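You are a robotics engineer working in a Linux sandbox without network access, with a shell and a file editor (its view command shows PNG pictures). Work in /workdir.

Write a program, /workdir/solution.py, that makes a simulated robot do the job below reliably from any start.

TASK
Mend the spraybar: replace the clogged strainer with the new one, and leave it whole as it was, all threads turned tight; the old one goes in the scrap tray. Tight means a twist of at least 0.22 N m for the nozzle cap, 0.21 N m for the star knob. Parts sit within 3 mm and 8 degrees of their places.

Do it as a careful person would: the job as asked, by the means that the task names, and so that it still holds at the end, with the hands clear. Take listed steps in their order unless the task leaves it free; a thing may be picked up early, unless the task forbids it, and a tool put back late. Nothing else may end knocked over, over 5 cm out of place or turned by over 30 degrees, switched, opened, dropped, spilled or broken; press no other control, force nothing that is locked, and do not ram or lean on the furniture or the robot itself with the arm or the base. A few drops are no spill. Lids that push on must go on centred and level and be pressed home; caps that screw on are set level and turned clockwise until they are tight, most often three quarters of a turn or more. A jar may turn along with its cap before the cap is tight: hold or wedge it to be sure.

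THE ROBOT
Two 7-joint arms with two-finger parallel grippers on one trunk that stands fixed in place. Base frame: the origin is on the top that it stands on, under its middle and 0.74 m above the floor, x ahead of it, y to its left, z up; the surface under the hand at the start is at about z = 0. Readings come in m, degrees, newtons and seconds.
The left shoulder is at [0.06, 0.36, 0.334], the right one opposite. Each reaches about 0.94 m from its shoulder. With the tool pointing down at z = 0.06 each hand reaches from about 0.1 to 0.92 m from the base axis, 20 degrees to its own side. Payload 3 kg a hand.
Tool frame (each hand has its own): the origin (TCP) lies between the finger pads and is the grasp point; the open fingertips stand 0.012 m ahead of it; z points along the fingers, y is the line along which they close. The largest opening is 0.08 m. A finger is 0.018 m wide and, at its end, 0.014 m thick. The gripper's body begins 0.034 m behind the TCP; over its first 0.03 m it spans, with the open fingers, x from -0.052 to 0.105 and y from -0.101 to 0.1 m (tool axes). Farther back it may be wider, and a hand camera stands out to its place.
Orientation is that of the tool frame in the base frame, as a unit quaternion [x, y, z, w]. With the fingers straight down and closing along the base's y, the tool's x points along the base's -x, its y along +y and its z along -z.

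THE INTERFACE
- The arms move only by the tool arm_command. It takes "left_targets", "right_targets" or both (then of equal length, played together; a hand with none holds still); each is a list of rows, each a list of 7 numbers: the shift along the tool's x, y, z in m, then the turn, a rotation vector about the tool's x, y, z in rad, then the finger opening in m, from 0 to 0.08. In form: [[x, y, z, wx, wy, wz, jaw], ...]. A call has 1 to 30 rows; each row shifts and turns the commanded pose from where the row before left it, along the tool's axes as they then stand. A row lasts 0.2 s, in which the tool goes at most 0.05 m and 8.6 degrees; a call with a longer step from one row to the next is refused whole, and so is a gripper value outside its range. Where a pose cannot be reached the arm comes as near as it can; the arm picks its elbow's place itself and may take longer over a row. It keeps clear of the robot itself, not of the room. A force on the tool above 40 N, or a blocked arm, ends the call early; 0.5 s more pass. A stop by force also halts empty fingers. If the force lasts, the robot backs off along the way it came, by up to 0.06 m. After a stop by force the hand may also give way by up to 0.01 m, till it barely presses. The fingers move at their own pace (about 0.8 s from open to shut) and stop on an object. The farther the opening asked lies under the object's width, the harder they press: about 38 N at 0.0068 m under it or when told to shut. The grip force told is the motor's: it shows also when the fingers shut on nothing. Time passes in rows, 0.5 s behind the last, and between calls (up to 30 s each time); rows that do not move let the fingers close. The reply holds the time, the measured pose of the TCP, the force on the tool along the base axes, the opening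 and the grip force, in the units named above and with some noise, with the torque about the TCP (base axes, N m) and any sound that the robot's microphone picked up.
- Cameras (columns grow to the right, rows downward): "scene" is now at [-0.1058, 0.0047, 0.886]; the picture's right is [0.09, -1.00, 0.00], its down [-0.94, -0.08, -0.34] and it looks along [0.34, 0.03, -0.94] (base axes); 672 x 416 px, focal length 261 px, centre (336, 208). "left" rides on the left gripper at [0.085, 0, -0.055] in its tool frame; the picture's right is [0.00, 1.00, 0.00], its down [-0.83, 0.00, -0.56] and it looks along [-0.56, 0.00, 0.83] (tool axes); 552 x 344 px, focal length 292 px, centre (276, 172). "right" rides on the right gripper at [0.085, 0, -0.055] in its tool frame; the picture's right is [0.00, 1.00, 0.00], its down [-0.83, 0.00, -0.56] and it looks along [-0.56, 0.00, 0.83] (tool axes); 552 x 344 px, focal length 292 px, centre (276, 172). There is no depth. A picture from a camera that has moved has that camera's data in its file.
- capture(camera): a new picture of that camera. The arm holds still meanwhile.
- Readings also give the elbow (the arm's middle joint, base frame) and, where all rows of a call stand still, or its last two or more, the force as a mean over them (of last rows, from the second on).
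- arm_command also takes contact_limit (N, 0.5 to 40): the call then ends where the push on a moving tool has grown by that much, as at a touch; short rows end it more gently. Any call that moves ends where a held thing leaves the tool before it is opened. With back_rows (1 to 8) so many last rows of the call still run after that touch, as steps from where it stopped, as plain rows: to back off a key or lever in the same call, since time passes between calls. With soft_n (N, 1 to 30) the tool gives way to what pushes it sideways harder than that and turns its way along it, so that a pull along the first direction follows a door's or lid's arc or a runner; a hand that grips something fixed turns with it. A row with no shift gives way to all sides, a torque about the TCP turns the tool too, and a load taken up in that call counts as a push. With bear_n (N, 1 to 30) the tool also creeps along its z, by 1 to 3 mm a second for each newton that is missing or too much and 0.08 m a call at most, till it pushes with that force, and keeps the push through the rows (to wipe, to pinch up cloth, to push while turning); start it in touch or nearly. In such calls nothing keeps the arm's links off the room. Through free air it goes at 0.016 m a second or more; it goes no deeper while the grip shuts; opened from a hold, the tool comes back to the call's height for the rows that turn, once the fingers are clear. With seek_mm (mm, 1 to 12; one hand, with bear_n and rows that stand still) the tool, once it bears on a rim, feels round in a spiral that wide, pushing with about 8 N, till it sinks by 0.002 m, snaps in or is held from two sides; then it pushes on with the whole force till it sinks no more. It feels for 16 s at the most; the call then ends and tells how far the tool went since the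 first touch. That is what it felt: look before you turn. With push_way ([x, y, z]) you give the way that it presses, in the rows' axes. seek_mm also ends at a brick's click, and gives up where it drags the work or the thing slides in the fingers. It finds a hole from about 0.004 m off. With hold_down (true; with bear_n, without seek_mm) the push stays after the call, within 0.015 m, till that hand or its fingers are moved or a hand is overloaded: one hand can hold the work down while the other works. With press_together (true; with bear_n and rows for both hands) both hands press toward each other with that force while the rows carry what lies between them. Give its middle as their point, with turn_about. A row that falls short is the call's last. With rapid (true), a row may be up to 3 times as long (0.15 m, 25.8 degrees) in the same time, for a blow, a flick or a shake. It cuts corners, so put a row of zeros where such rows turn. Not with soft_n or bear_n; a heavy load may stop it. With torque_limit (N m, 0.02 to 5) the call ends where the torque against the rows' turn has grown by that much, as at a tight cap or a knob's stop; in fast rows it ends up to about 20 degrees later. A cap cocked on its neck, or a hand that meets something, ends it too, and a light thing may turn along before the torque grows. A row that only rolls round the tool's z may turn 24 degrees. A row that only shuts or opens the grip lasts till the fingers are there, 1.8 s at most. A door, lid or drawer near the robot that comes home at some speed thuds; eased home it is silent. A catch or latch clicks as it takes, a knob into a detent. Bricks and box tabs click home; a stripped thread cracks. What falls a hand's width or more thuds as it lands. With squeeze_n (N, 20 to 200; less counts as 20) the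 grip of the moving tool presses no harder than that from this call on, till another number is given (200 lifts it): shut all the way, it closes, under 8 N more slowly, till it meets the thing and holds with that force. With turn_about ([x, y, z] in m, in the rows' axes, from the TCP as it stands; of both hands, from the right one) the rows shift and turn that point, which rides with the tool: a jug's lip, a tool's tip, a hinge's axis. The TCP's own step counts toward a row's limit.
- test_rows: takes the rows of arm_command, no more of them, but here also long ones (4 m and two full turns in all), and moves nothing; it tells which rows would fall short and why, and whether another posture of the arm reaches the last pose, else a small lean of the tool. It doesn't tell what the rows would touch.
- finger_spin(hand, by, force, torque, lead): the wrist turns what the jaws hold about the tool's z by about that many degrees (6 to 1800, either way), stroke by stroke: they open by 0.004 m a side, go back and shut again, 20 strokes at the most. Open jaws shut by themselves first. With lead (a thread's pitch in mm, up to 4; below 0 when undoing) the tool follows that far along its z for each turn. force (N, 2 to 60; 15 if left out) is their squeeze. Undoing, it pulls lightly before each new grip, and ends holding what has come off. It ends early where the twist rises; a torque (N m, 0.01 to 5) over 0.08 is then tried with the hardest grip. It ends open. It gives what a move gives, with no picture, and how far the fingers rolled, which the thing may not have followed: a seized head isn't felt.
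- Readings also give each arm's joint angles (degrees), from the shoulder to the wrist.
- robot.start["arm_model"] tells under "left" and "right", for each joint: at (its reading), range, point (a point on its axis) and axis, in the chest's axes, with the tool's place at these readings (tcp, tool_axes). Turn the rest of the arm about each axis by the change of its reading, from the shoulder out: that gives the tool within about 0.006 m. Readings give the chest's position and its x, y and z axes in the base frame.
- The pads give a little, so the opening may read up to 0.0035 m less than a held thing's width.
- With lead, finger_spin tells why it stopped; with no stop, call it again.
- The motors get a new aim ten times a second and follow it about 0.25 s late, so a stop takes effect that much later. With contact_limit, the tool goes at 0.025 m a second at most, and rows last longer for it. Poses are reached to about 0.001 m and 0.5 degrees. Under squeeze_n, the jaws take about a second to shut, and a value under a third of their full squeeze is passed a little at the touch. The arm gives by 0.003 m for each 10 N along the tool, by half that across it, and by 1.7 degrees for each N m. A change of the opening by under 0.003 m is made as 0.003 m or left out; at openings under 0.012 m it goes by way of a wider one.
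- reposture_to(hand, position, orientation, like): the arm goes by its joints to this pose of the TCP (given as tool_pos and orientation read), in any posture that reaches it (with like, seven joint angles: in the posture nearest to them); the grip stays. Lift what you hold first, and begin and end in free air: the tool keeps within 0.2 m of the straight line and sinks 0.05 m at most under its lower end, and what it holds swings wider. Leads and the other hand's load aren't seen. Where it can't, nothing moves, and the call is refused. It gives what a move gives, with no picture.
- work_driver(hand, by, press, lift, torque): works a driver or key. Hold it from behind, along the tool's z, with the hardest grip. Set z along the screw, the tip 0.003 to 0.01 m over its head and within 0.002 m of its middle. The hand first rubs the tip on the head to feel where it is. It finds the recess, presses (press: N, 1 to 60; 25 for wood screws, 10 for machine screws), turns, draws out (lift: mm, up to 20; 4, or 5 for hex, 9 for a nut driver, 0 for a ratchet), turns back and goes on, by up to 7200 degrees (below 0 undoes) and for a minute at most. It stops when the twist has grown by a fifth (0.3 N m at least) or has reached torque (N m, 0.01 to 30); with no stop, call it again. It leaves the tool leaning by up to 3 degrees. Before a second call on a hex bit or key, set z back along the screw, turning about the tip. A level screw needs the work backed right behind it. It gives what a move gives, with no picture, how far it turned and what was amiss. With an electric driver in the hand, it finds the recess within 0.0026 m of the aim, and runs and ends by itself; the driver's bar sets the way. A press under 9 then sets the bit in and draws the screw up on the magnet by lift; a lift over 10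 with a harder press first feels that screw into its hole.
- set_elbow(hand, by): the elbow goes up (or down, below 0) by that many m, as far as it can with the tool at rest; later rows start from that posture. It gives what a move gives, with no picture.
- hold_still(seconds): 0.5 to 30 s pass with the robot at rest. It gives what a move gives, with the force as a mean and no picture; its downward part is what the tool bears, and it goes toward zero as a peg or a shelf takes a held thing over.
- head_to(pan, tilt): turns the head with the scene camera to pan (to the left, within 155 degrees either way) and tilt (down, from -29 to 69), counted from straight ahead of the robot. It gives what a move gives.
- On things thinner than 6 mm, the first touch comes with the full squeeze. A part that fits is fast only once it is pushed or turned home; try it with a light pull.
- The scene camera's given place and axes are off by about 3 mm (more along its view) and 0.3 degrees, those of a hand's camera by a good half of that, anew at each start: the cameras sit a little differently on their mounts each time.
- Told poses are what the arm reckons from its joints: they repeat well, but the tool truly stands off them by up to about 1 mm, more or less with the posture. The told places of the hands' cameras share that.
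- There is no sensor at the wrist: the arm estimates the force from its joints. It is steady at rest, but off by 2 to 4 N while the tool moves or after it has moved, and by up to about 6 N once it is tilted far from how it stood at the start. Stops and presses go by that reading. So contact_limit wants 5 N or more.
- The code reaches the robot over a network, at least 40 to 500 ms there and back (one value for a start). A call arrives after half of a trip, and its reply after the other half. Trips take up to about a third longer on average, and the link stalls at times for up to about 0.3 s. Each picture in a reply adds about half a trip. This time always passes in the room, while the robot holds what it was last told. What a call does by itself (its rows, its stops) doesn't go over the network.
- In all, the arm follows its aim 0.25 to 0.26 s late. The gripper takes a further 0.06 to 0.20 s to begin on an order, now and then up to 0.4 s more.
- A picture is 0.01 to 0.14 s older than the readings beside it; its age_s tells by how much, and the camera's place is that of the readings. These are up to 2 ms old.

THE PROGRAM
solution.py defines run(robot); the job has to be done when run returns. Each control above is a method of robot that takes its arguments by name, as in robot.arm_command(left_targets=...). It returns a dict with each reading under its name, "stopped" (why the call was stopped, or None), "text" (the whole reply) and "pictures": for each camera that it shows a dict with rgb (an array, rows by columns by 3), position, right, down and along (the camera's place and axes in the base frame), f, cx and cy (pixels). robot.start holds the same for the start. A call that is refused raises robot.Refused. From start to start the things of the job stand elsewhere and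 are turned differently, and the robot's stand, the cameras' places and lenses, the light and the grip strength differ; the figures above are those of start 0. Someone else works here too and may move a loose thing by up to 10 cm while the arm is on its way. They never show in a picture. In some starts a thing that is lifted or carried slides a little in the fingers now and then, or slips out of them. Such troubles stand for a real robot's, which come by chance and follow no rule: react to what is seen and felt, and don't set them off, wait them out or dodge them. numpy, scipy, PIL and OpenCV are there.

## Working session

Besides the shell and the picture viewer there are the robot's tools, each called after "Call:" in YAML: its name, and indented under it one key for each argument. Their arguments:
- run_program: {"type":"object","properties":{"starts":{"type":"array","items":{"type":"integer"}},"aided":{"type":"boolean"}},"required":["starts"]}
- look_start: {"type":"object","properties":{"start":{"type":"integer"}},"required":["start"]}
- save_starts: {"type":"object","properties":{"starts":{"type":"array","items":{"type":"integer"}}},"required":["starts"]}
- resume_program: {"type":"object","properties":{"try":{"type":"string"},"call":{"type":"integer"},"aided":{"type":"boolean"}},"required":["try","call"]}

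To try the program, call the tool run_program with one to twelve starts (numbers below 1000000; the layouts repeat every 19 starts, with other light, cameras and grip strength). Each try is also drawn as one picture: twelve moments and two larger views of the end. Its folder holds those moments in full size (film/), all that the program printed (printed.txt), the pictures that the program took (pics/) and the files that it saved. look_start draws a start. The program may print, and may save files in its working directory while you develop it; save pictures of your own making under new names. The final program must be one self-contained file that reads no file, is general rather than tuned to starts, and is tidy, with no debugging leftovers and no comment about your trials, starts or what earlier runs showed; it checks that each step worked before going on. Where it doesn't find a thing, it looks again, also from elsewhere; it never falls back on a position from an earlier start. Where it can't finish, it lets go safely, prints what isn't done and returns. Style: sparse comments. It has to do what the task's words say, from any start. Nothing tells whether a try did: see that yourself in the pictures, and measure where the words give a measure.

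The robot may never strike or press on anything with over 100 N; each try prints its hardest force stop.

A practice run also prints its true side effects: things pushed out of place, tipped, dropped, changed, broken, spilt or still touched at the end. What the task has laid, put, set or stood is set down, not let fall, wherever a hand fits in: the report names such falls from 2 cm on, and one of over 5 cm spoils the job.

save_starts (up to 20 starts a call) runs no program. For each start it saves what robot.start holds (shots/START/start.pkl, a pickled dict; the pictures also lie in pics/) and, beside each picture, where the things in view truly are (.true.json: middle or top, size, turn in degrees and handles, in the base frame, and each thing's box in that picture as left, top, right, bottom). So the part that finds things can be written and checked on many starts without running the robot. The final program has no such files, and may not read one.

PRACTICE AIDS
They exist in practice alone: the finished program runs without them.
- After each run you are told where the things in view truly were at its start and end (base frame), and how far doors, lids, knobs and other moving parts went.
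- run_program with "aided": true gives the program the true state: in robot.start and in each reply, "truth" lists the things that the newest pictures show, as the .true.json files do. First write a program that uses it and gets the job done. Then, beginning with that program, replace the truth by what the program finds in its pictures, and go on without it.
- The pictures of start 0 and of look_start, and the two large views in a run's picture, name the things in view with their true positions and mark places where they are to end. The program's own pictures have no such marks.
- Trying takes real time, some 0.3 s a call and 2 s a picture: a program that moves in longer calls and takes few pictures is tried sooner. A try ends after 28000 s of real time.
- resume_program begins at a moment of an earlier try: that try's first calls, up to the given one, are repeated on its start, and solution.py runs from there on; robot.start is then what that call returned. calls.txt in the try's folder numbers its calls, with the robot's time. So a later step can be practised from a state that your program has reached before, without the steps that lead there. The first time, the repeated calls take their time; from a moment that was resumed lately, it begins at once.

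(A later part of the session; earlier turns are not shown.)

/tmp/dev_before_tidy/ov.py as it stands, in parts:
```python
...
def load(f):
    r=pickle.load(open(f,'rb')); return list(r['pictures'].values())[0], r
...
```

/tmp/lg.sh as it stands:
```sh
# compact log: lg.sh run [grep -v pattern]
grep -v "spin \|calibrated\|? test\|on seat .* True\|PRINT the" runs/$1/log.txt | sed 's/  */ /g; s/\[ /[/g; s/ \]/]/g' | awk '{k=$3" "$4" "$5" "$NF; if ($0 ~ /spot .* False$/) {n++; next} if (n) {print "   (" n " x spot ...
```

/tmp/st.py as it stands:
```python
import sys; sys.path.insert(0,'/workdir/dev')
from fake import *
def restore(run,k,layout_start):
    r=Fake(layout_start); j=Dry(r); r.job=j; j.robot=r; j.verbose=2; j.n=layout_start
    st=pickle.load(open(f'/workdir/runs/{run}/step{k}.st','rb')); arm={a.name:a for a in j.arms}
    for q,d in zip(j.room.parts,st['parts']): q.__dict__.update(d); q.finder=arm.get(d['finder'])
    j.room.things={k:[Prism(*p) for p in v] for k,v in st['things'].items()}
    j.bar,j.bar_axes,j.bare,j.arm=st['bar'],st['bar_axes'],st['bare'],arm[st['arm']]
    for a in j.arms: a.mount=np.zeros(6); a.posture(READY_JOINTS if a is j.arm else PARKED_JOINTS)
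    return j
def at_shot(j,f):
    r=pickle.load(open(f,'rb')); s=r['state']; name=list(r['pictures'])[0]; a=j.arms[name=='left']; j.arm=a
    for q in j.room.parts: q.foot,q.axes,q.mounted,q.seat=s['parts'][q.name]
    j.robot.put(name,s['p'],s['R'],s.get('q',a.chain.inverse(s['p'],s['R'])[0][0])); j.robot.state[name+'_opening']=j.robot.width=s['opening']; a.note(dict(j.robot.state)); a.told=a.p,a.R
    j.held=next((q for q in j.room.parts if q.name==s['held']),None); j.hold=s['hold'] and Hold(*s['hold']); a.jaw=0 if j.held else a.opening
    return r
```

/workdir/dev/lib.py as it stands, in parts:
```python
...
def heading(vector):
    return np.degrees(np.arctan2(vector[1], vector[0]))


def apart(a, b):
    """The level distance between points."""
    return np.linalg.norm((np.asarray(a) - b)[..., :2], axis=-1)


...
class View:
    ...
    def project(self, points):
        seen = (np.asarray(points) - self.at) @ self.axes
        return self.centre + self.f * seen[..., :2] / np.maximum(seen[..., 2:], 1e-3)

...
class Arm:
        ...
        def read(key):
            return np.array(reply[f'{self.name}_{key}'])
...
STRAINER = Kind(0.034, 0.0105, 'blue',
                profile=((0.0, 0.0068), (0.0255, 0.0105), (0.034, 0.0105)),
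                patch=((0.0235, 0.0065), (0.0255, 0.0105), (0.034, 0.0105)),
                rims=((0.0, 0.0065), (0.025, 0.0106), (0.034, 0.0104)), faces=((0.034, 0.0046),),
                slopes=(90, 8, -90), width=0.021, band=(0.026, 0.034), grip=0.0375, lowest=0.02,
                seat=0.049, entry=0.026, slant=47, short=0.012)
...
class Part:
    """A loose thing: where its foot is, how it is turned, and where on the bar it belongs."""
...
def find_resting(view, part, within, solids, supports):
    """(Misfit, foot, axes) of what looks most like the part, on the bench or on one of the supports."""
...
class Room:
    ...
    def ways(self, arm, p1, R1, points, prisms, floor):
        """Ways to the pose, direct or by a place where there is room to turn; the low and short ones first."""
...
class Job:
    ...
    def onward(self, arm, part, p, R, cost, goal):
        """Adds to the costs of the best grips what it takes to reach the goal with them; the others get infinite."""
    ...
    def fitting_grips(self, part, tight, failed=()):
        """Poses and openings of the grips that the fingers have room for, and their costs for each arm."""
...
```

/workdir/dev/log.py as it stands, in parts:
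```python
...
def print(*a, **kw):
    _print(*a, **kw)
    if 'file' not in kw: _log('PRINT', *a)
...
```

```bash
cd /workdir; sh /tmp/lg.sh 047_start235 170 | awk '/STEP 6/{f=1} f' | head -30; echo; sh /tmp/lg.sh 047_start238 170 | awk '/STEP 6/{f=1} f' | head -40
```

```text
[206 701] == STEP 6 put the clogged strainer in the tray
[213 720] hover clogged strainer ('l [0.262 0.144 0.124] yaw -30 tilt 15 roll 0', 'jaw 0.033', '', '')
[221 732] spot tray True [0.261 -0.235 0.] err [-0.7 0.2 0.] lean 0/0
[223 734] hold clogged strainer l [0.259 -0.235 0.06] yaw -60 tilt 15 roll 0 op 0.0198 dz -0.4 err [-0.4 -0.9 -0.6] lean 0/0
[232 744] spot clogged strainer True [0.261 -0.237 0.] err [-1.7 2.5 4.] lean 0/0
[232 744] == STEP 7 fit the new strainer
[232 744] hover new strainer None
[232 744] DRAG new strainer False
[232 744] PRINT Stopped: no hand fits at the new strainer. Not done: fit the new strainer; fit the tip; fit the cap; fit the guard; fit the left knob; fit the right knob
[235 755] cpu 17 s

[209 748] == STEP 6 put the clogged strainer in the tray
[216 770] hover clogged strainer ('l [0.262 0.144 0.124] yaw 135 tilt -15 roll -0', 'jaw 0.033', '', '')
[227 786] spot tray True [0.26 -0.235 0.] err [0.3 0.4 0.] lean 0/0
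[229 788] hold clogged strainer l [0.262 -0.237 0.062] yaw 120 tilt -15 roll 0 op 0.0200 dz 1.2 err [0.2 -0.4 -0.6] lean 0/2
[238 800] spot clogged strainer True [0.257 -0.23 0.] err [3.7 -5. 4.] lean 0/0
[238 800] == STEP 7 fit the new strainer
[246 817] hover new strainer None
[250 830] ! follow move ['stopped in row 10 (right hand): the force on the tool changed by as much as was asked; the']
[255 840] spot new strainer True [0.177 0.25 0.007] err [-0.7 -1.7 -0.2] lean 82/81
[255 840] spot block True [0.251 0.392 0.] err [-0.8 -1.9 0.] lean 0/0
[255 840] DRAG new strainer True
[255 840] hover new strainer None
[263 858] spot new strainer True [0.155 0.199 0.007] lean 82
[263 858] spot block True [0.251 0.392 0.] lean 0
[263 858] DRAG new strainer True
[265 863] hover new strainer ('r [0.132 0.216 0.05] yaw 142 tilt -8 roll 0', 'jaw 0.033', '', 'relay')
[266 863] spot new strainer True [0.127 0.22 0.034] lean 180
[268 867] hover new strainer ('r [0.126 0.217 0.051] yaw 81 tilt -15 roll 0', 'jaw 0.033', '', 'relay')
[269 867] spot new strainer True [0.128 0.221 0.034] lean 180
[286 888] hold new strainer r [0.362 0.22 0.031] yaw -159 tilt -16 roll -0 op 0.0203 dz -55.1 err [0.8 0.6 0.4] lean 180/180
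[295 899] spot new strainer True [0.361 0.221 0.034] lean 180
[297 902] hover new strainer ('r [0.362 0.22 0.049] yaw -174 tilt 0 roll -0', 'jaw 0.033', '', 'relay')
   (1 x spot False)
[301 905] spot new strainer True [0.362 0.222 0.034] lean 180
[303 910] hover new strainer ('r [0.362 0.222 0.049] yaw -174 tilt 0 roll -0', 'jaw 0.033', '', 'relay')
[304 910] spot new strainer True [0.362 0.221 0.034] lean 180
[318 922] hold new strainer r [0.36 0.219 0.03] yaw -166 tilt 0 roll -0 op 0.0200 dz -58.3 err [-1.1 0.1 -0.5] lean 180/180
[327 934] spot new strainer True [0.36 0.22 0.034] lean 180
[329 937] hover new strainer ('r [0.36 0.22 0.049] yaw -174 tilt 0 roll 0', 'jaw 0.033', '', 'relay')
   (1 x spot False)
[333 940] spot new strainer True [0.394 0.221 0.007] lean 82
[333 940] spot block True [0.252 0.39 0.] lean 0
[335 945] hover new strainer ('r [0.364 0.221 0.05] yaw -179 tilt -0 roll 0', 'jaw 0.033', '', 'relay')
[336 945] spot new strainer True [0.36 0.22 0.034] lean 180
[338 948] hover new strainer ('r [0.36 0.22 0.049] yaw -171 tilt -0 roll 0', 'jaw 0.033', '', 'relay')
   (1 x spot False)
[356 963] hold new strainer r [0.36 0.22 0.03] yaw -172 tilt -0 roll 0 op 0.0200 dz -57.6 err [-0.3 0.2 -0.] lean 180/180
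   (1 x spot False)
[368 977] spot new strainer True [0.394 0.232 0.007] err [-18. -5.6 7.8] lean 82/180
[368 977] spot block True [0.252 0.391 0.] err [-2.3 -0.9 0.] lean 0/0
```

View /workdir/runs/047_start235/film.png

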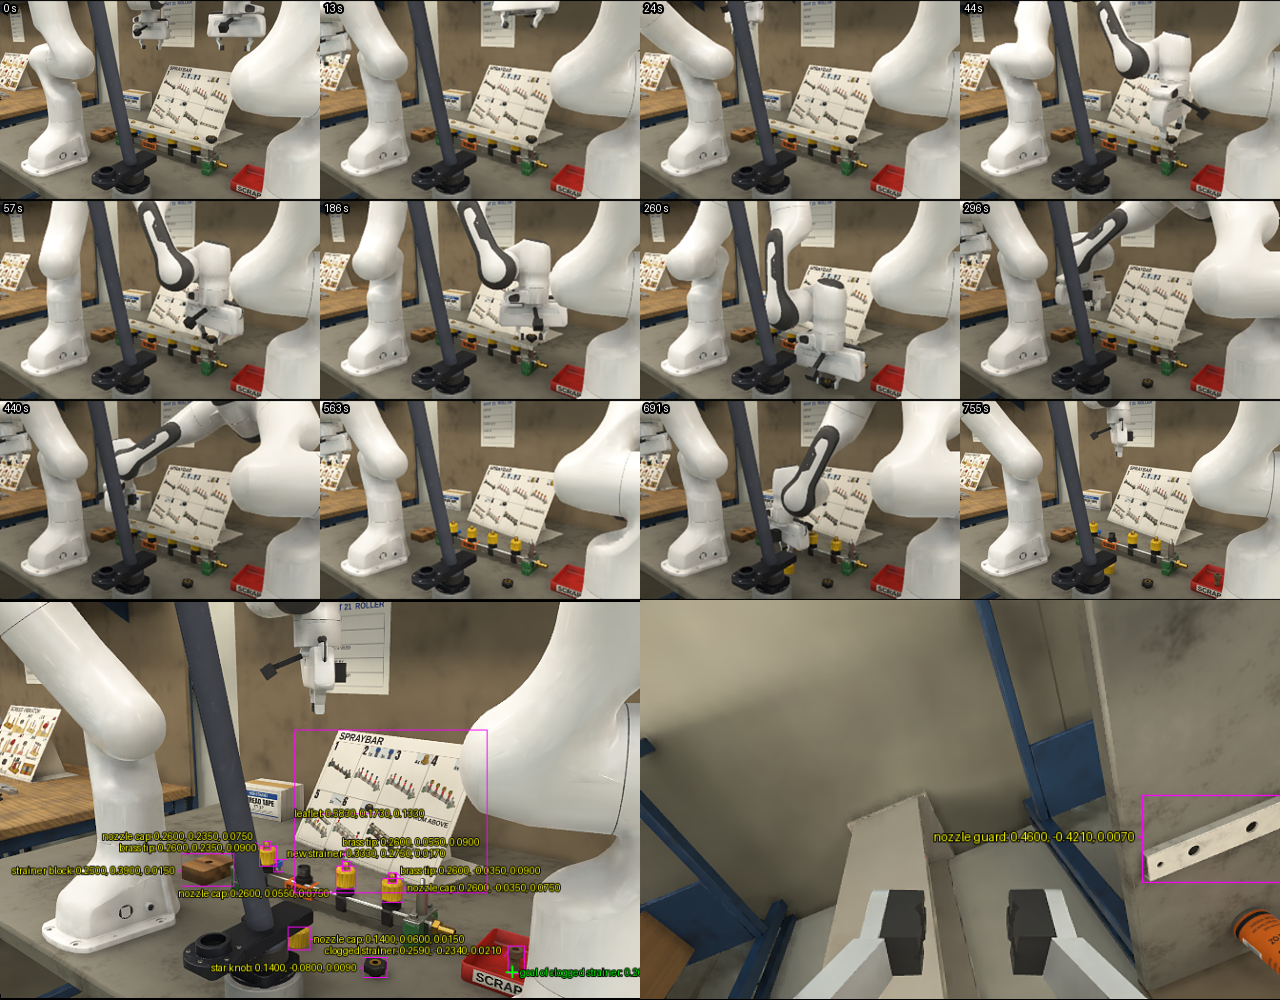

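```bash
cd /workdir; grep -a "new strainer" runs/047_start235/log.txt | head -3 | cut -c1-170; grep -a "new strainer" runs/047_start238/log.txt | head -3 | cut -c1-170; sh /tmp/lg.sh 047_start238 150 | awk '/STEP 6/{f=1} f' | sed -n '41,70p'; cat dev/find.py
```

```text
[16   28] spot new strainer True [0.334 0.275 0.   ] 
[232  744] == STEP 7 fit the new strainer
[232  744] hover new strainer None
[16   30] spot new strainer True [0.223 0.266 0.   ] 
[238  800] == STEP 7 fit the new strainer
[246  817] hover new strainer None
[370 982] hover new strainer ('r [0.365 0.223 0.05] yaw -165 tilt -0 roll -0', 'jaw 0.033', '', 'relay')
[371 982] spot new strainer True [0.36 0.222 0.034] err [-0.1 -0.4 0.] lean 180/180
[373 985] hover new strainer ('r [0.36 0.222 0.049] yaw -172 tilt -0 roll -0', 'jaw 0.033', '', 'relay')
   (1 x spot False)
[377 988] spot new strainer True [0.394 0.232 0.007] err [-17.6 -5.8 7.8] lean 82/180
[377 988] spot block True [0.252 0.391 0.] err [-2. -0.9 0.] lean 0/0
[379 993] hover new strainer ('r [0.365 0.224 0.05] yaw -164 tilt -0 roll -0', 'jaw 0.033', '', 'relay')
[380 993] spot new strainer True [0.36 0.222 0.034] err [0.2 -0. -0.] lean 180/180
[382 996] hover new strainer ('r [0.36 0.221 0.049] yaw -170 tilt -0 roll -0', 'jaw 0.033', '', 'relay')
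   (1 x spot False)
[400 1010] hold new strainer r [0.36 0.22 0.03] yaw -171 tilt -0 roll -0 op 0.0200 dz -58.6 err [-0.8 -0.3 -0.9] lean 180/180
   (1 x spot False)
[411 1024] spot new strainer True [0.394 0.23 0.007] lean 82
[411 1024] spot block True [0.252 0.391 0.] lean 0
[413 1029] hover new strainer ('r [0.364 0.221 0.05] yaw -164 tilt -0 roll 0', 'jaw 0.033', '', 'relay')
[414 1029] spot new strainer True [0.397 0.164 0.034] lean 180
[416 1036] hover new strainer ('r [0.397 0.164 0.049] yaw 13 tilt 0 roll -0', 'jaw 0.033', '', 'relay')
[417 1036] spot new strainer True [0.399 0.165 0.034] lean 180
[434 1052] hold new strainer r [0.4 0.2 0.031] yaw 6 tilt -0 roll 0 op 0.0200 dz -57.8 err [-2.1 -0.9 0.] lean 180/180
[443 1063] spot new strainer True [0.401 0.201 0.034] lean 180
[445 1066] hover new strainer ('r [0.401 0.2 0.049] yaw -39 tilt -0 roll -0', 'jaw 0.033', '', 'relay')
[446 1066] spot new strainer True [0.401 0.2 0.034] lean 180
[463 1082] hold new strainer r [0.4 0.2 0.029] yaw -39 tilt -0 roll 0 op 0.0200 dz -58.4 err [-0.9 0. -0.2] lean 180/180
[472 1093] spot new strainer True [0.4 0.2 0.034] err [-1. -0.1 -0.1] lean 180/180
[474 1096] hover new strainer ('r [0.4 0.199 0.049] yaw 6 tilt 0 roll 0', 'jaw 0.033', '', 'relay')
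   (1 x spot False)
[478 1100] spot new strainer True [0.4 0.201 0.034] err [-1.4 -0.9 -0.1] lean 180/180
[480 1105] hover new strainer ('r [0.4 0.2 0.049] yaw 6 tilt 0 roll 0', 'jaw 0.033', '', 'relay')
[481 1105] spot new strainer True [0.401 0.201 0.034] err [-2. -0.7 0.3] lean 180/180
[498 1120] hold new strainer r [0.399 0.2 0.029] yaw 6 tilt 0 roll -0 op 0.0200 dz -58.3 err [-1.9 -0.6 -0.2] lean 180/180


DIRECTIONS = circle(1.0)[:, :2]
BLEED = -0.2


def fit_outline(view, patch, part, pose_of, start, spread):
    """Fits the pose's parameters so that the part's outline matches the patch; gives them and the misfit."""
    reach = patch @ DIRECTIONS.T
    usable = view.inside(patch[reach.argmax(0)])
    if usable.sum() < 12:
        return np.array(start), np.inf

    def misses(x):
        foot, axes = pose_of(x)
        model = (view.project(foot + part.outline @ axes.T) @ DIRECTIONS.T).max(0)
        return np.r_[(model + BLEED - reach.max(0))[usable], (x - start) / spread]

    fit = least_squares(misses, start, loss='soft_l1', f_scale=0.7, x_scale=spread, max_nfev=30)
    size = np.ptp(reach, axis=0).mean()
    return fit.x, np.abs(fit.fun[:-len(start)]).mean() / (0.6 + 0.02 * size)


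def resting_fits(view, patch, part, place, level):
    """(Misfit, foot, axes) for each way that the part may rest on that level near the place."""
    centre = part.outline[:, 2].mean()
    for slope in part.kind.slopes:
        lean = about_y(90 - slope)
        z = level + part.rise(lean)

        def pose_of(x):
            axes = about_z(x[2]) @ lean
            return np.array([x[0], x[1], z]) - axes[:, 2] * [1, 1, 0] * centre, axes
        for start in (0, 60, 120) if part.kind.length else (0,) if abs(slope) == 90 else range(0, 360, 60):
            x, misfit = fit_outline(view, patch, part, pose_of, [*place[:2], start], [0.1, 0.1, 400.0])
            yield misfit + 0.1 * (slope != 90), *pose_of(x)


def patch_fits(view, looks, within, solids, supports):
    """Resting fits for patches of the part's colour and size, near its last place and not on known solids."""
    span = np.linalg.norm(np.ptp(looks.outline, axis=0))
    for patch in view.patches(looks.kind.colour):
        for support in (None, *supports):
            level = support.top if support else 0.0
            place = view.on_level((patch.min(0) + patch.max(0)) / 2, level + looks.outline[:, 2].mean())
            size = np.linalg.norm(np.ptp(patch, axis=0)) * ((place - view.at) @ view.axes[:, 2]) / view.f
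            if (0.5 < size / span < 1.6 and (looks.foot is None or apart(place, looks.foot) < within)
                    and not (support and distance(place * [1, 1, 0], [support]))
                    and distance(np.linspace(view.at, place, 80), solids, 0.001).all()):
                yield from resting_fits(view, patch, looks, place, level)


def end_agrees(view, kind, foot, axes):
    """Whether the end that faces the camera shows what that end has: the cap's mouth or hole, the knob's brass boss."""
    front = unit(view.at - foot - kind.height / 2 * axes[:, 2]) @ axes[:, 2]
    if kind not in (CAP, KNOB) or abs(front) < 0.25:
        return True
    z = kind.height * (front > 0)
    if kind is CAP:
        feet = foot + lattice(*[np.linspace(-0.0015, 0.0015, 7)] * 2, [0]) @ axes.T
        mouth, hole = (edge_match(view, feet, axes[None], ring_edge(radius, z), 1.5, signed=False)[0].max()
                       for _, radius in kind.faces)
        return (hole > mouth) == (front > 0)
    rings = np.array([circle(0.0062, z), circle(0.0105, z)])
    boss, body = view.lookup(view.value, view.project(foot + rings @ axes.T))
    return (np.percentile(boss, 25) > 1.55 * np.median(body)) == (front > 0)


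def coloured(view, part, foot, axes):
    """Whether the picture has the part's colour where the part would show."""
    pixels = view.project(foot + np.linspace(part.outline.mean(0), part.outline, 8)[2:-1] @ axes.T)
    seen = view.inside(pixels)
    return view.lookup(np.float32(view.mask(part.kind.colour)), pixels)[seen].sum() > 0.35 * seen.sum()


def find_resting(view, part, within, solids, supports):
    """(Misfit, foot, axes) of what looks most like the part, on the bench or on one of the supports."""
    kind, fits = part.kind, list(patch_fits(view, part, within, solids, supports))
    if kind is KNOB:
        fits = [fit for fit in fits if unit(view.at - fit[1]) @ fit[2][:, 2] > 0.3]
        fits += patch_fits(view, Part(part.name, KNOB_BODY, part.foot), within, solids, supports)
    if kind.rims and part.foot is not None:
        match, foot, axes = refine(view, part, part.foot, part.axes, np.eye(3), [0.004, 0.004, 0.001, 0])
        if match > 0.5 and view.inside(view.project(foot + part.outline @ axes.T)).mean() > 0.5:
            fits.append((0.55, foot, axes))
    fits = [fit for fit in fits if fit[0] < 1.6 and end_agrees(view, kind, *fit[1:])
            and (kind.length or kind is KNOB or coloured(view, part, *fit[1:]))]
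    fits = sorted(fits, key=lambda fit: fit[0])[:8]
    if kind.rims:
        matches = [refine(view, part, *fit[1:], np.eye(3), [0.001, 0.001, 0.001, 0], 2)[0] for fit in fits]
        fits = [(fit[0] + 0.6 - 1.2 * match, *fit[1:]) for fit, match in zip(fits, matches)]
    return min(fits, key=lambda fit: fit[0], default=(np.inf, None, None))


def patch_at(view, part, foot, axes, margin):
    """The largest patch of the part's colour within the margin round where it should show."""
    pixels = view.project(foot + part.outline @ axes.T)
    grow = view.f * margin / ((foot - view.at) @ view.axes[:, 2])
    window = np.zeros(view.hue.shape, np.uint8)
    corners = (pixels[:, None] + grow * DIRECTIONS).reshape(-1, 2).clip(-2000, 2000)
    cv2.fillConvexPoly(window, cv2.convexHull(corners.astype(np.int32)), 1)
    return max(view.patches(part.kind.colour, window > 0), key=len, default=None)


def find_level(view, part, foot, margin=0.008):
    """The foot of an upright part near the given one and at its height, and the misfit."""
    patch = patch_at(view, part, foot, np.eye(3), margin)
    if patch is None:
        return foot, np.inf
    x, misfit = fit_outline(view, patch, part, lambda x: (foot + [*x, 0], np.eye(3)), [0.0, 0.0], [0.1, 0.1])
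    return foot + [*x, 0], misfit


def find_bar(view):
    """(Count of brass spots that fit, middle, heading) for the row of knobs and tips."""
    spots = [view.on_level(p.mean(0), 0.104) for p in view.patches('gold', least=8) if len(p) < 70]
    marks = np.sort(np.r_[STUDS, NOZZLES])
    best = 0, None, None
    for a, b in permutations(spots, 2):
        along = unit(b - a)
        for first, second in combinations(marks, 2):
            if along[1] > 0 and second - first > 0.2 and abs(apart(a, b) - second + first) < 0.012:
                middle = (a + b) / 2 - along * (first + second) / 2
                miss = apart((middle + np.outer(marks, along))[:, None], np.array(spots)).min(1)
                count = np.maximum(0, 1 - (miss / 0.012) ** 2).sum()
                if count > best[0]:
                    best = count, middle * [1, 1, 0], heading(along)
    return best


def edge_match(view, feet, axes, edges, gap, signed=True, lowest_row=np.inf):
    """For each pose, the summed step across the edges (point, tangent) that are in view, and their count.

    Signed, it is the step in whiteness toward the edges' left; else any step in colour."""
    pixels, ahead = (view.project(feet[:, None] + (edges[0] + along * edges[1]) @ axes.transpose(0, 2, 1))
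                     for along in (0.0, 0.001))
    left = (ahead - pixels)[..., ::-1] * [1, -1]
    left *= gap / (np.linalg.norm(left, axis=-1, keepdims=True) + 1e-9)
    a, b = (view.lookup(view.white if signed else view.rgb, pixels + way * left) for way in (1, -1))
    if signed:
        step = (a - b) / (a + b + 0.05) / 0.1
    else:
        step = np.linalg.norm(a - b, axis=-1) / (np.linalg.norm(a + b, axis=-1) + 0.1) / 0.12
    seen = view.inside(pixels, gap) & ((pixels[..., 1] < lowest_row) | (np.abs(pixels[..., 0] - view.centre[0]) < 70))
    return (np.tanh(step) * seen).sum(1), seen.sum(1)


def climb(score, start, steps, reach, rounds):
    """Searches a grid of parameters for the best score, then ever finer ones round the best."""
    best, steps = np.array(start, float), np.array(steps, float)
    for level in range(rounds):
        counts = np.minimum(reach, 2) if level else reach
        grid = best + lattice(*[np.arange(-n, n + 1) for n in counts]) * steps / 2 ** level
        scores = np.concatenate([score(chunk, level) for chunk in np.array_split(grid, len(grid) // 1500 + 1)])
        best = grid[scores.argmax()]
    return best, scores.max()


def line_edge(a, b, count):
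    return np.linspace(a, b, count), np.tile(unit(np.subtract(b, a)), (count, 1))


def ring_edge(radius, z, x=0.0, count=24):
    """Runs anticlockwise, or clockwise if the radius is below zero."""
    return circle(abs(radius), z, count) + (x, 0, 0), np.cross(UP, circle(np.sign(radius), 0, count))


def joined(edges):
    return tuple(np.vstack(column) for column in zip(*edges))


LEAFLET_SLOPE = np.array([0.0, -0.134, 0.265])
LEAFLET_EDGES = joined([line_edge((0.205, 0, 0), (-0.205, 0, 0), 24),
                        line_edge((-0.21, 0, 0), 0.45 * LEAFLET_SLOPE + (-0.21, 0, 0), 9),
                        line_edge(0.45 * LEAFLET_SLOPE + (0.21, 0, 0), (0.21, 0, 0), 9)])
# By whether the guard lies upside down, with its holes at the bottom.
GUARD_EDGES = {overturned: joined(
    [line_edge((0.2 * s, 0.025 * s, GUARD.height), (-0.2 * s, 0.025 * s, GUARD.height), 60) for s in (-1, 1)]
    + [line_edge((0.206 * s, -0.02 * s, web), (0.206 * s, 0.02 * s, web), 10) for s in (-1, 1)]
    + [ring_edge(-r, web - 0.001, x) for xs, r in ((NOZZLES, 0.0095), (STUDS, 0.0065)) for x in xs])
    for overturned, web in ((False, GUARD.height), (True, 0.002))}


def rims_in_sight(view, part, foot, axes):
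    kind = part.kind
    if kind is GUARD:
        return GUARD_EDGES[part.overturned]
    points, tangents = joined([ring_edge(r, z) for z, r in kind.rims + kind.faces])
    sight = (view.at - foot) @ axes - points
    seen = (points * sight)[:, :2].sum(1) > 0
    seen[24 * len(kind.rims):] = False
    seen |= (points[:, 2] > 0.8 * kind.height) == (sight[:, 2] > 0)
    return points[seen], tangents[seen]


def refine(view, part, foot, axes, frame, leeway, rounds=3):
    """(Share of its edges that show, foot, axes) for a thing near the given pose.

    It may be off by the leeway: along the frame's three axes, and in degrees about the frame's y."""
    edges, middle = rims_in_sight(view, part, foot, axes), foot + axes[:, 2] * part.kind.height / 2
    steps = np.array([0.0008, 0.0008, 0.0008, 1.0 if part.kind is GUARD else 3.0])

    def poses(x):
        swing = turn(np.radians(x[:, 3:]) * frame[:, 1])
        return middle + swing @ (foot - middle) + x[:, :3] @ frame.T, swing @ axes

    def score(x, level):
        total, count = edge_match(view, *poses(x), edges, 1.2 if level else 1.8, signed=False)
        return total / (count + 3) - 0.06 * ((x / (np.array(leeway) + 1e-9)) ** 2).sum(1)
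    x, match = climb(score, np.zeros(4), steps, np.ceil(leeway / steps), rounds)
    return match, *(v[0] for v in poses(x[None]))


def flat_poses(x):
    return x * [1, 1, 0], about_z(x[:, 2])


def find_leaflet(views, middle, axes):
    """Pose of the standing leaflet's lower edge behind the bar, or None."""
    def score(x, level):
        return sum(edge_match(view, *flat_poses(x), LEAFLET_EDGES, max(1.5, 6 / 2 ** level), lowest_row=240)[0]
                   for view in views)
    start = middle - 0.2 * axes[:, 1]
    x, match = climb(score, [*start[:2], heading(axes[:, 0])], [0.016, 0.016, 4.0], (11, 16, 9), 4)
    return (x * [1, 1, 0], about_z(x[2])) if match > 20 else None


def guard_match(views, edges, feet, axes, gap, flank=0.0):
    """The share of the edges that show; a long edge that faces the camera is looked for lower by `flank`."""
    points, tangents = edges
    sides = points[:, 1] * (np.abs(points[:, 1]) == GUARD.radius)

    def match(view):
        toward = np.outer(((view.at - feet) * axes[..., 1]).sum(1), sides)
        lowered = points - flank * (toward > GUARD.radius ** 2)[..., None] * UP if flank else points
        return edge_match(view, feet, axes, (lowered, tangents), gap, lowest_row=240)
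    total, count = np.sum([match(view) for view in views], 0)
    return total / (count + 20)


def find_guard(view, edges, foot, axes, within):
    """(Share of its edges that show, foot, axes) of the guard, shifted and turned in its own plane."""
    scale = np.linalg.norm(foot - view.at) / view.f
    step = max(within / 14, 1.5 * scale)

    def poses(x):
        return foot + (x * [1, 1, 0]) @ axes.T, axes @ about_z(x[:, 2])
    x, match = climb(lambda x, level: guard_match([view], edges, *poses(x), max(1.5, 0.8 * step / scale / 2 ** level)),
                     np.zeros(3), [step, step, np.degrees(step / 0.15)], (int(within / step) + 1,) * 3, 5)
    return match, *(v[0] for v in poses(x[None]))


def gauge_guard(views, overturned, foot, axes):
    """The same for a guard that may rest on other things; in the first picture it seems to lie at the given pose."""
    def poses(x):
        along, heights, aside, roll = x[:, :1], x[:, 1:3], x[:, 3:5], x[:, 5]
        ends = foot + np.stack([along + [-0.15, 0.15], aside, 0 * aside + GUARD.height], -1) @ axes.T
        ends += (views[0].at - ends) * (heights / (views[0].at[2] - GUARD.height))[..., None]
        run = (ends[:, 1] - ends[:, 0]).T
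        turned = about_z(heading(run)) @ about_y(-heading([np.hypot(*run[:2]), run[2]])) @ about_x(roll)
        return ends.mean(1) - GUARD.height * turned[..., 2], turned

    def fine(flank):
        return climb(lambda x, level: guard_match(views, edges, *poses(x), max(1.5, 4.0 / 2 ** level), flank), rough,
                     [0.003, 0.005, 0.005, 0.002, 0.002, 10.0], (1, 2, 2, 1, 1, 5 if flank else 2), 4)
    edges = GUARD_EDGES[overturned]
    sparse = [column[::3] for column in edges]
    rough, _ = climb(lambda x, level: guard_match(views, sparse, *poses(x), 6.0 / 2 ** level), [0, 0.06, 0.06, 0, 0, 0],
                     [0.01, 0.015, 0.015, 0.007, 0.007, 0], (22, 4, 4, 2, 2, 0), 2)
    x, match = max(map(fine, [0.0] if overturned else [0.0, GUARD.height]), key=lambda fit: fit[1])
    return match, *(v[0] for v in poses(x[None]))
```

```bash
cd /workdir; export OMP_NUM_THREADS=1; ls runs/047_start235/s23* runs/047_start238/s23*; grep -a "^\[2[34][0-9] " runs/047_start238/log.txt | cut -c1-200; cat > /tmp/k3.py <<'E'
exec(open('/tmp/st.py').read())
for run,lay,f in (('047_start235',7,'s232_set_down.pkl'),('047_start238',10,'s238_set_down.pkl')):
    j=restore(run,7,lay); r=at_shot(j,f'/workdir/runs/{run}/{f}')
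    part=j.new; print(run,'q',j.arm.q,j.arm.p)
    for q in j.room.parts: print('  ',q.name,q.foot,q.mounted,q.axes[:,2].round(2))
    print('  leaflet',j.room.things['leaflet'][0].middle,heading(j.room.things['leaflet'][0].axes[:,0]))
    for tight in (False,True):
        p,R,jaw,costs=j.fitting_grips(part,tight)
        print('  tight',tight,len(p),{a.name:(np.isfinite(c).sum(),c.min().round(2)) for a,c in costs.items()})
        for aim in ('seat',None):
            print('     ',aim,{a.name:np.isfinite(j.onward(a,part,p,R,c,aim)).sum() for a,c in costs.items()})
E
python /tmp/k3.py 2>&1 | cut -c1-200
```

```text
runs/047_start235/s232_set_down.pkl
runs/047_start238/s238_set_down.pkl
[238  800] spot clogged strainer True [ 0.257 -0.23   0.   ] err [ 3.7 -5.   4. ] lean 0/0
[238  800] == STEP 7 fit the new strainer
[244  817]    ? test (row 29: the arm would meet the robot's body; short by 0.022 m and 0.0 degrees; no clear posture reaches the l
[245  817]    ? test (row 29: the arm would meet the robot's body; short by 0.022 m and 0.0 degrees; no clear posture reaches the l
[246  817]    ? test (row 30: the arm would meet the robot's body; short by 0.022 m and 0.0 degrees; no clear posture reaches the l
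[246  817] hover new strainer None
047_start235 q [ 52.7  42.7  21.3  95.4 -13.6  59.4  19. ] [ 0.259 -0.236  0.08 ]
   right knob [ 0.141 -0.08   0.   ] False [0. 0. 1.]
   left knob [0.14  0.161 0.   ] False [0. 0. 1.]
   guard [ 0.461 -0.421  0.   ] False [0. 0. 1.]
   cap [0.141 0.061 0.   ] False [0. 0. 1.]
   tip [0.2   0.121 0.   ] False [0. 0. 1.]
   clogged strainer [ 0.259 -0.234  0.005] False [-0.  0.  1.]
   new strainer [0.334 0.275 0.   ] False [0. 0. 1.]
   tray [ 0.261 -0.235  0.   ] False [0. 0. 1.]
   block [0.251 0.389 0.   ] False [0. 0. 1.]
  leaflet [0.41  0.062 0.   ] 90.61316855897331
  tight False 0 {}
      seat {}
      None {}
  tight True 0 {}
      seat {}
      None {}
047_start238 q [  77.6   41.1   -8.    95.     9.    59.  -174.7] [ 0.262 -0.236  0.079]
   right knob [ 0.38 -0.1   0.  ] False [0. 0. 1.]
   left knob [0.38 0.3  0.  ] False [0. 0. 1.]
   guard [ 0.481 -0.321  0.   ] False [0. 0. 1.]
   cap [0.161 0.16  0.   ] False [0. 0. 1.]
   tip [0.361 0.141 0.   ] False [0. 0. 1.]
   clogged strainer [ 0.261 -0.235  0.004] False [-0.01  0.    1.  ]
   new strainer [0.223 0.266 0.   ] False [0. 0. 1.]
   tray [ 0.26  -0.235  0.   ] False [0. 0. 1.]
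   block [0.249 0.393 0.   ] False [0. 0. 1.]
  leaflet [0.578 0.16  0.   ] 72.90633936683744
  tight False 0 {}
      seat {}
      None {}
  tight True 848 {'right': (np.int64(2), np.float64(6.6)), 'left': (np.int64(0), np.float64(inf))}
      seat {'right': np.int64(1), 'left': np.int64(0)}
      None {'right': np.int64(1), 'left': np.int64(0)}
```

```bash
cd /workdir; for n in 10 29 105 200 219; do for d in runs/*_start$n; do [ -f $d/log.txt ] && { echo $d; awk '/STEP 7/{f=1} /STEP 8/{f=0} f' $d/log.txt | cut -c1-170 | head -12; }; done; done; grep -a "spot cap\|spot tip\|spot left\|spot right" runs/047_start238/log.txt | head -4 | cut -c1-120
```

```text
runs/026_start105
[247  756] == STEP 7 fit the new strainer
[247  756] hover new strainer None
[247  756] PRINT Stopped: no hand fits at the new strainer. Not done: fit the new strainer; fit the tip; fit the cap; fit the guard; fit the left knob; fit the right knob
[250  762] cpu 17 s
runs/027_start105
[247  756] == STEP 7 fit the new strainer
[247  756] hover new strainer None
[255  783]    ! move drag ['stopped in row 10 (right hand): the force on the tool changed by as much as was asked; the']
[260  792] spot new strainer True [0.206 0.235 0.007] err [ 1.5 -2.4 -0.2] lean 82/81
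[260  792] spot block True [0.25  0.393 0.   ] err [-0.5 -2.5  0. ] lean 0/0
[260  792] DRAG new strainer True
[262  799] hover new strainer ('r [0.196 0.204 0.056] yaw 77 tilt -8 roll -12', 'jaw 0.028', 'TIGHT', 'relay')
[263  799] spot new strainer True [0.208 0.234 0.007] err [-0.1 -1.8 -0.2] lean 82/81
[272  809] hold new strainer r [0.198 0.205 0.034] yaw 77 tilt -8 roll -12 op 0.0203 dz -19.9 err [-0.3 -1.4 -0.5] lean 82/82
[272  809] PRINT Stopped: no room for the new strainer. Not done: fit the new strainer
[273  809]    ! move stand_down ['stopped in row 6 (right hand): the force on the tool changed by as much as was asked; the ']
[278  822] cpu 9 s
runs/028_start105
[247  756] == STEP 7 fit the new strainer
[247  756] hover new strainer None
[255  782]    ! move drag ['stopped in row 10 (right hand): the force on the tool changed by as much as was asked; the']
[260  792] spot new strainer True [0.203 0.218 0.   ] err [ 0.6 -0.9  0. ] lean 0/0
[260  792] spot block True [0.25  0.392 0.   ] err [-0.3 -2.2  0. ] lean 0/0
[260  792] DRAG new strainer True
[262  795] hover new strainer ('r [0.203 0.216 0.072] yaw 165 tilt 8 roll -0', 'jaw 0.033', '', '')
[263  795] spot new strainer True [0.205 0.217 0.   ] err [-0.6 -0.5  0. ] lean 0/0
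[274  807] hold new strainer r [0.26  0.146 0.127] yaw 180 tilt 8 roll 0 op 0.0200 dz -0.1 err [-0.3  0.4 -0.1] lean 0/0
[283  819] on seat new strainer True dz 1.2 err [-0.2 -0.3 -1.2] lean 0/0
[286  826] cpu 7 s
runs/033_start200
[236  735] == STEP 7 fit the new strainer
[242  748]    ? test (row 29: the arm would meet the robot's body; short by 0.019 m and 0.0 degrees; no clear posture reaches the l
[243  748]    ? test (row 29: the arm would meet the robot's body; short by 0.019 m and 0.0 degrees; no clear posture reaches the l
[244  748]    ? test (row 30: the arm would meet the robot's body; short by 0.018 m and 0.0 degrees; no clear posture reaches the l
[244  748] hover new strainer None
[247  762]    ! move drag ['stopped in row 10 (right hand): the force on the tool changed by as much as was asked; the']
[252  771] spot new strainer False
[255  776] spot new strainer True [0.22  0.268 0.007] err [-1.2 -0.6 -0.2] lean 82/81
[255  776] DRAG new strainer True
[255  776] hover new strainer None
[255  776] DRAG new strainer False
[255  776] PRINT Stopped: no hand fits at the new strainer. Not done: fit the new strainer; fit the tip; fit the cap; fit the guard; fit the left knob; fit the right knob
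runs/038_start200
[227  734] == STEP 7 fit the new strainer
[227  734] hover new strainer None
[236  758]    ! move drag ['stopped in row 10 (right hand): the force on the tool changed by as much as was asked; the']
[241  768] spot new strainer True [0.17  0.243 0.   ] lean 0
[241  768] spot block True [0.251 0.39  0.   ] lean 0
[241  768] DRAG new strainer True
[243  777] hover new strainer ('r [0.175 0.24  0.069] yaw 145 tilt 0 roll 0', 'jaw 0.028', 'TIGHT', 'relay')
[244  777] spot new strainer True [0.171 0.243 0.   ] lean 0
[253  786] hold new strainer r [0.176 0.239 0.047] yaw 145 tilt 0 roll -0 op 0.0205 dz -4.0 lean 0
[263  802] hold new strainer r [0.361 0.347 0.05 ] yaw -95 tilt 0 roll 0 op 0.0205 dz -3.8 lean 1
[272  812] spot new strainer True [0.359 0.341 0.   ] lean 0
[274  814] hover new strainer ('r [0.36  0.34  0.073] yaw -105 tilt 0 roll 0', 'jaw 0.033', '', '')
runs/038_start219
[240  806] == STEP 7 fit the new strainer
[248  830] hover new strainer ('r [0.217 0.264 0.072] yaw -168 tilt 8 roll -12', 'jaw 0.031', 'TIGHT', 'relay')
[249  830] spot new strainer True [0.223 0.263 0.   ] err [-0.4  1.5  0. ] lean 0/0
[250  830]    ? test (row 5: the arm would meet the robot's body; short by 0.022 m and 0.0 degrees; no clear posture reaches the la
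[251  830]    ? test (row 5: the arm would meet the robot's body; short by 0.022 m and 0.0 degrees; no clear posture reaches the la
[252  830]    ? test (row 13: the arm would meet the robot's body; short by 0.022 m and 0.0 degrees; no clear posture reaches the l
[253  830]    ? test (row 5: the arm would meet the robot's body; short by 0.02 m and 0.0 degrees; no clear posture reaches the las
[254  830]    ? test (row 5: the arm would meet the robot's body; short by 0.02 m and 0.0 degrees; no clear posture reaches the las
[255  830]    ? test (row 13: the arm would meet the robot's body; short by 0.02 m and 0.0 degrees; no clear posture reaches the la
[255  830] hover new strainer None
[258  840]    ! move drag ['stopped in row 10 (right hand): the force on the tool changed by as much as was asked; the']
[263  850] spot new strainer True [0.209 0.264 0.007] err [ 2.1 -0.6 -0.2] lean 82/81
[67  274] spot right knob True [ 0.38 -0.1   0.  ] err [0.5 0.1 0. ] lean 0/0
[117  544] spot left knob True [0.38 0.3  0.  ] err [-1.5 -0.5  0. ] lean 0/0
[182  714] spot cap True [0.161 0.16  0.   ] err [-1.6 -1.3  0. ] lean 0/0
[209  748] spot tip True [0.361 0.141 0.   ] err [-0.6 -0.7  0. ] lean 0/0
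```

```bash
cd /workdir; ls runs/047_start238/pics | sed -n 1,30p | tr '\n' ' '; cat /tmp/crop.py; cat /tmp/data.py
```

```text
000_left.json 000_left.png 000_right.json 000_right.png 000_scene.json 000_scene.png 007_right.json 007_right.png 010_right.json 010_right.png 017_left.json 017_left.png 019_left.json 019_left.png 027_left.json 027_left.png 030_left.json 030_left.png 035_left.json 035_left.png 040_left.json 040_left.png 071_left.json 071_left.png 081_left.json 081_left.png 092_right.json 092_right.png 095_right.json 095_right.png exec(open('/tmp/data.py').read())
from PIL import Image
# crop.py name pkls...
name=sys.argv[1]; ims=[]
for f in sys.argv[2:]:
    r,s,v=load(f); q=s['parts'][name]
    c=[t for t in r['truth'] if t['name']==TRUE[name] and 'centre' in t]
    if not c: continue
    t=min(c,key=lambda t:np.linalg.norm(v.project(np.array(t['centre']))-[276,190])+999*(t['centre'][2]>.06))
    px=v.project(np.array(t['centre'])); d=np.linalg.norm(t['centre']-v.at); h=int(.04*v.f/d)
    im=cv2.resize(cv2.getRectSubPix(np.ascontiguousarray(list(r['pictures'].values())[0]['rgb']),(2*h,2*h),tuple(map(float,px))),(190,190),interpolation=cv2.INTER_CUBIC)
    cv2.putText(im,'%s %d'%(f.split('/')[-1][:9],t['tilt']),(2,12),0,.4,(255,0,255),1); ims.append(im)
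while len(ims)%7: ims.append(ims[0]*0)
Image.fromarray(np.vstack([np.hstack(ims[i:i+7]) for i in range(0,len(ims),7)])).save('/tmp/a.png')
import sys,glob,pickle; sys.path.insert(0,'/workdir/dev')
from lib import *
np.set_printoptions(precision=2,suppress=True,linewidth=200)
TRUE={'right knob': 'star knob', 'left knob': 'star knob', 'guard': 'nozzle guard', 'cap': 'nozzle cap', 'tip': 'brass tip','clogged strainer': 'clogged strainer', 'new strainer': 'new strainer'}
KINDS={'right knob':KNOB,'left knob':KNOB,'guard':GUARD,'cap':CAP,'tip':TIP,'clogged strainer':CLOGGED,'new strainer':STRAINER}
def load(f):
    r=pickle.load(open(f,'rb')); s=r['state']; pic=list(r['pictures'].values())[0]
    return r,s,View(pic,s['gain'],np.zeros(6) if s['mount'] is None else s['mount'])
def true_of(r,name,near):
    c=[t for t in r.get('truth') or [] if t['name']==TRUE[name] and 'centre' in t]
    return min(c,key=lambda t:np.linalg.norm(t['centre']-near),default=None)
```

```bash
cd /workdir; export OMP_NUM_THREADS=1; sh /tmp/lg.sh 038_start219 150 | awk '/STEP 7/{f=1} /STEP 8/{f=0} f' | tail -22; cat > /tmp/k4.py <<'E'
import sys; sys.path.insert(0,'/workdir/dev')
from lib import *
import pickle
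np.set_printoptions(precision=3,suppress=True,linewidth=200)
for run in ('047_start238','038_start200','038_start219'):
    try: w=pickle.load(open(f'/workdir/runs/{run}/ways.pk','rb'))
    except Exception as e: print(run,'none'); continue
    for n,q0,told,poses,q in w:
        p,R=poses[-1]
        if apart(p,[0.2,0.25,0])<0.09 and p[2]<0.1: print(run,n,p,'yaw %.0f tilt %.0f roll %.0f'%(heading([R[1,1],-R[0,1]]),np.degrees(np.arcsin(R[2,0])),np.degrees(np.arcsin(R[2,1]))),q.round())
E
python /tmp/k4.py; ls runs/047_start238/s2[4-9]*
```

```text
[258 840] ! move drag ['stopped in row 10 (right hand): the force on the tool changed by as much as was asked; the']
[263 850] spot new strainer True [0.209 0.264 0.007] err [2.1 -0.6 -0.2] lean 82/81
[263 850] spot block True [0.251 0.39 0.] err [-0.9 0.1 0.] lean 0/0
[263 850] DRAG new strainer True
[263 850] hover new strainer None
[271 869] spot new strainer True [0.213 0.265 0.007] err [1.3 -0.9 -0.2] lean 82/81
[271 869] spot block True [0.25 0.391 0.] err [-0.2 -1.2 0.] lean 0/0
[271 869] DRAG new strainer True
[274 880] hover new strainer ('r [0.184 0.25 0.056] yaw -1 tilt 0 roll 12', 'jaw 0.034', 'TIGHT', 'relay')
[275 880] spot new strainer True [0.216 0.264 0.007] err [-1.7 0.1 -0.4] lean 82/81
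[284 891] hold new strainer r [0.186 0.248 0.034] yaw -1 tilt -0 roll 12 op 0.0216 dz -20.8 err [-1.4 1.3 0.1] lean 82/81
[293 901] hold new strainer r [0.386 0.198 0.036] yaw 119 tilt -5 roll 0 op 0.0216 dz -21.2 err [-1.2 -0.4 0.3] lean 82/80
[302 912] spot new strainer True [0.356 0.217 0.007] err [0.7 0.1 -0.2] lean 82/82
[304 920] hover new strainer ('r [0.382 0.194 0.052] yaw -40 tilt 35 roll -0', 'jaw 0.033', '', 'relay')
[305 920] spot new strainer True [0.357 0.215 0.007] err [-0.3 1.4 -0.2] lean 82/82
[314 930] hold new strainer r [0.384 0.195 0.03] yaw -38 tilt 35 roll 0 op 0.0202 dz -9.1 err [-0.8 1.3 1.] lean 82/82
[324 966] hold new strainer r [0.343 0.222 0.052] yaw -158 tilt -40 roll 0 op 0.0202 dz -8.1 err [0.7 0.6 1.] lean 6/6
[331 977] spot new strainer True [0.346 0.222 0.] err [-3.6 -0.7 0.] lean 0/0
[334 986] hover new strainer ('r [0.344 0.221 0.072] yaw 22 tilt 0 roll 0', 'jaw 0.033', '', '')
[335 986] spot new strainer True [0.342 0.22 0.] err [-0.3 0.5 0.] lean 0/0
[346 999] hold new strainer r [0.258 0.144 0.127] yaw -0 tilt -0 roll 0 op 0.0200 dz -0.2 err [-0.1 0.3 -0.5] lean 0/0
[352 1010] lowered new strainer short by 2.3
047_start238 right [0.215 0.217 0.072] yaw 170 tilt 0 roll 12 [ 58.  37.  18. 106. -16.  52. -85.]
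047_start238 right [0.128 0.21  0.051] yaw 140 tilt -12 roll 0 [ 59.  33.  21. 125.  -2.  19. -61.]
047_start238 right [0.132 0.217 0.05 ] yaw 142 tilt -8 roll 0 [ 63.  34.  18. 122.  -7.  23. -58.]
047_start238 right [0.127 0.218 0.051] yaw 81 tilt -15 roll 0 [ 87.  31.  -3. 129.   7.   5.  -3.]
038_start200 none
038_start219 none
runs/047_start238/s255_view_of.pkl
runs/047_start238/s263_view_of.pkl
runs/047_start238/s266_take.pkl
runs/047_start238/s269_take.pkl
runs/047_start238/s286_look_at_hold.pkl
runs/047_start238/s295_set_down.pkl
runs/047_start238/s298_take.pkl
```

```bash
cd /workdir; export OMP_NUM_THREADS=1; cat > /tmp/k5.py <<'E'
exec(open('/tmp/data.py').read())
from PIL import Image
ims=[]
for f in sorted(glob.glob('/workdir/runs/047_start238/s*.pkl')):
    n=int(f.split('/')[-1][1:4])
    if not 255<=n<=420 or 'hold' in f: continue
    r,s,v=load(f); q=s['parts']['new strainer']; m=q[0]+q[1][:,2]*0.017
    px=v.project(m); d=np.linalg.norm(m-v.at); h=int(.04*v.f/d)
    im=cv2.resize(cv2.getRectSubPix(np.ascontiguousarray(list(r['pictures'].values())[0]['rgb']),(2*h,2*h),tuple(map(float,px))),(180,180),interpolation=cv2.INTER_CUBIC)
    part=Part('new strainer',STRAINER,q[0]); part.axes=q[1]
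    fit=find_resting(v,part,0.15,[],[])
    cv2.putText(im,'%s %.2f %s'%(f.split('/')[-1][1:9],fit[0],'' if fit[2] is None else '%.0f'%np.degrees(np.arccos(fit[2][2,2]))),(2,12),0,.4,(255,0,255),1); ims.append(im)
while len(ims)%7: ims.append(ims[0]*0)
Image.fromarray(np.vstack([np.hstack(ims[i:i+7]) for i in range(0,len(ims),7)])).save('/tmp/a.png')
E
python /tmp/k5.py
```

```text
(no output)
```

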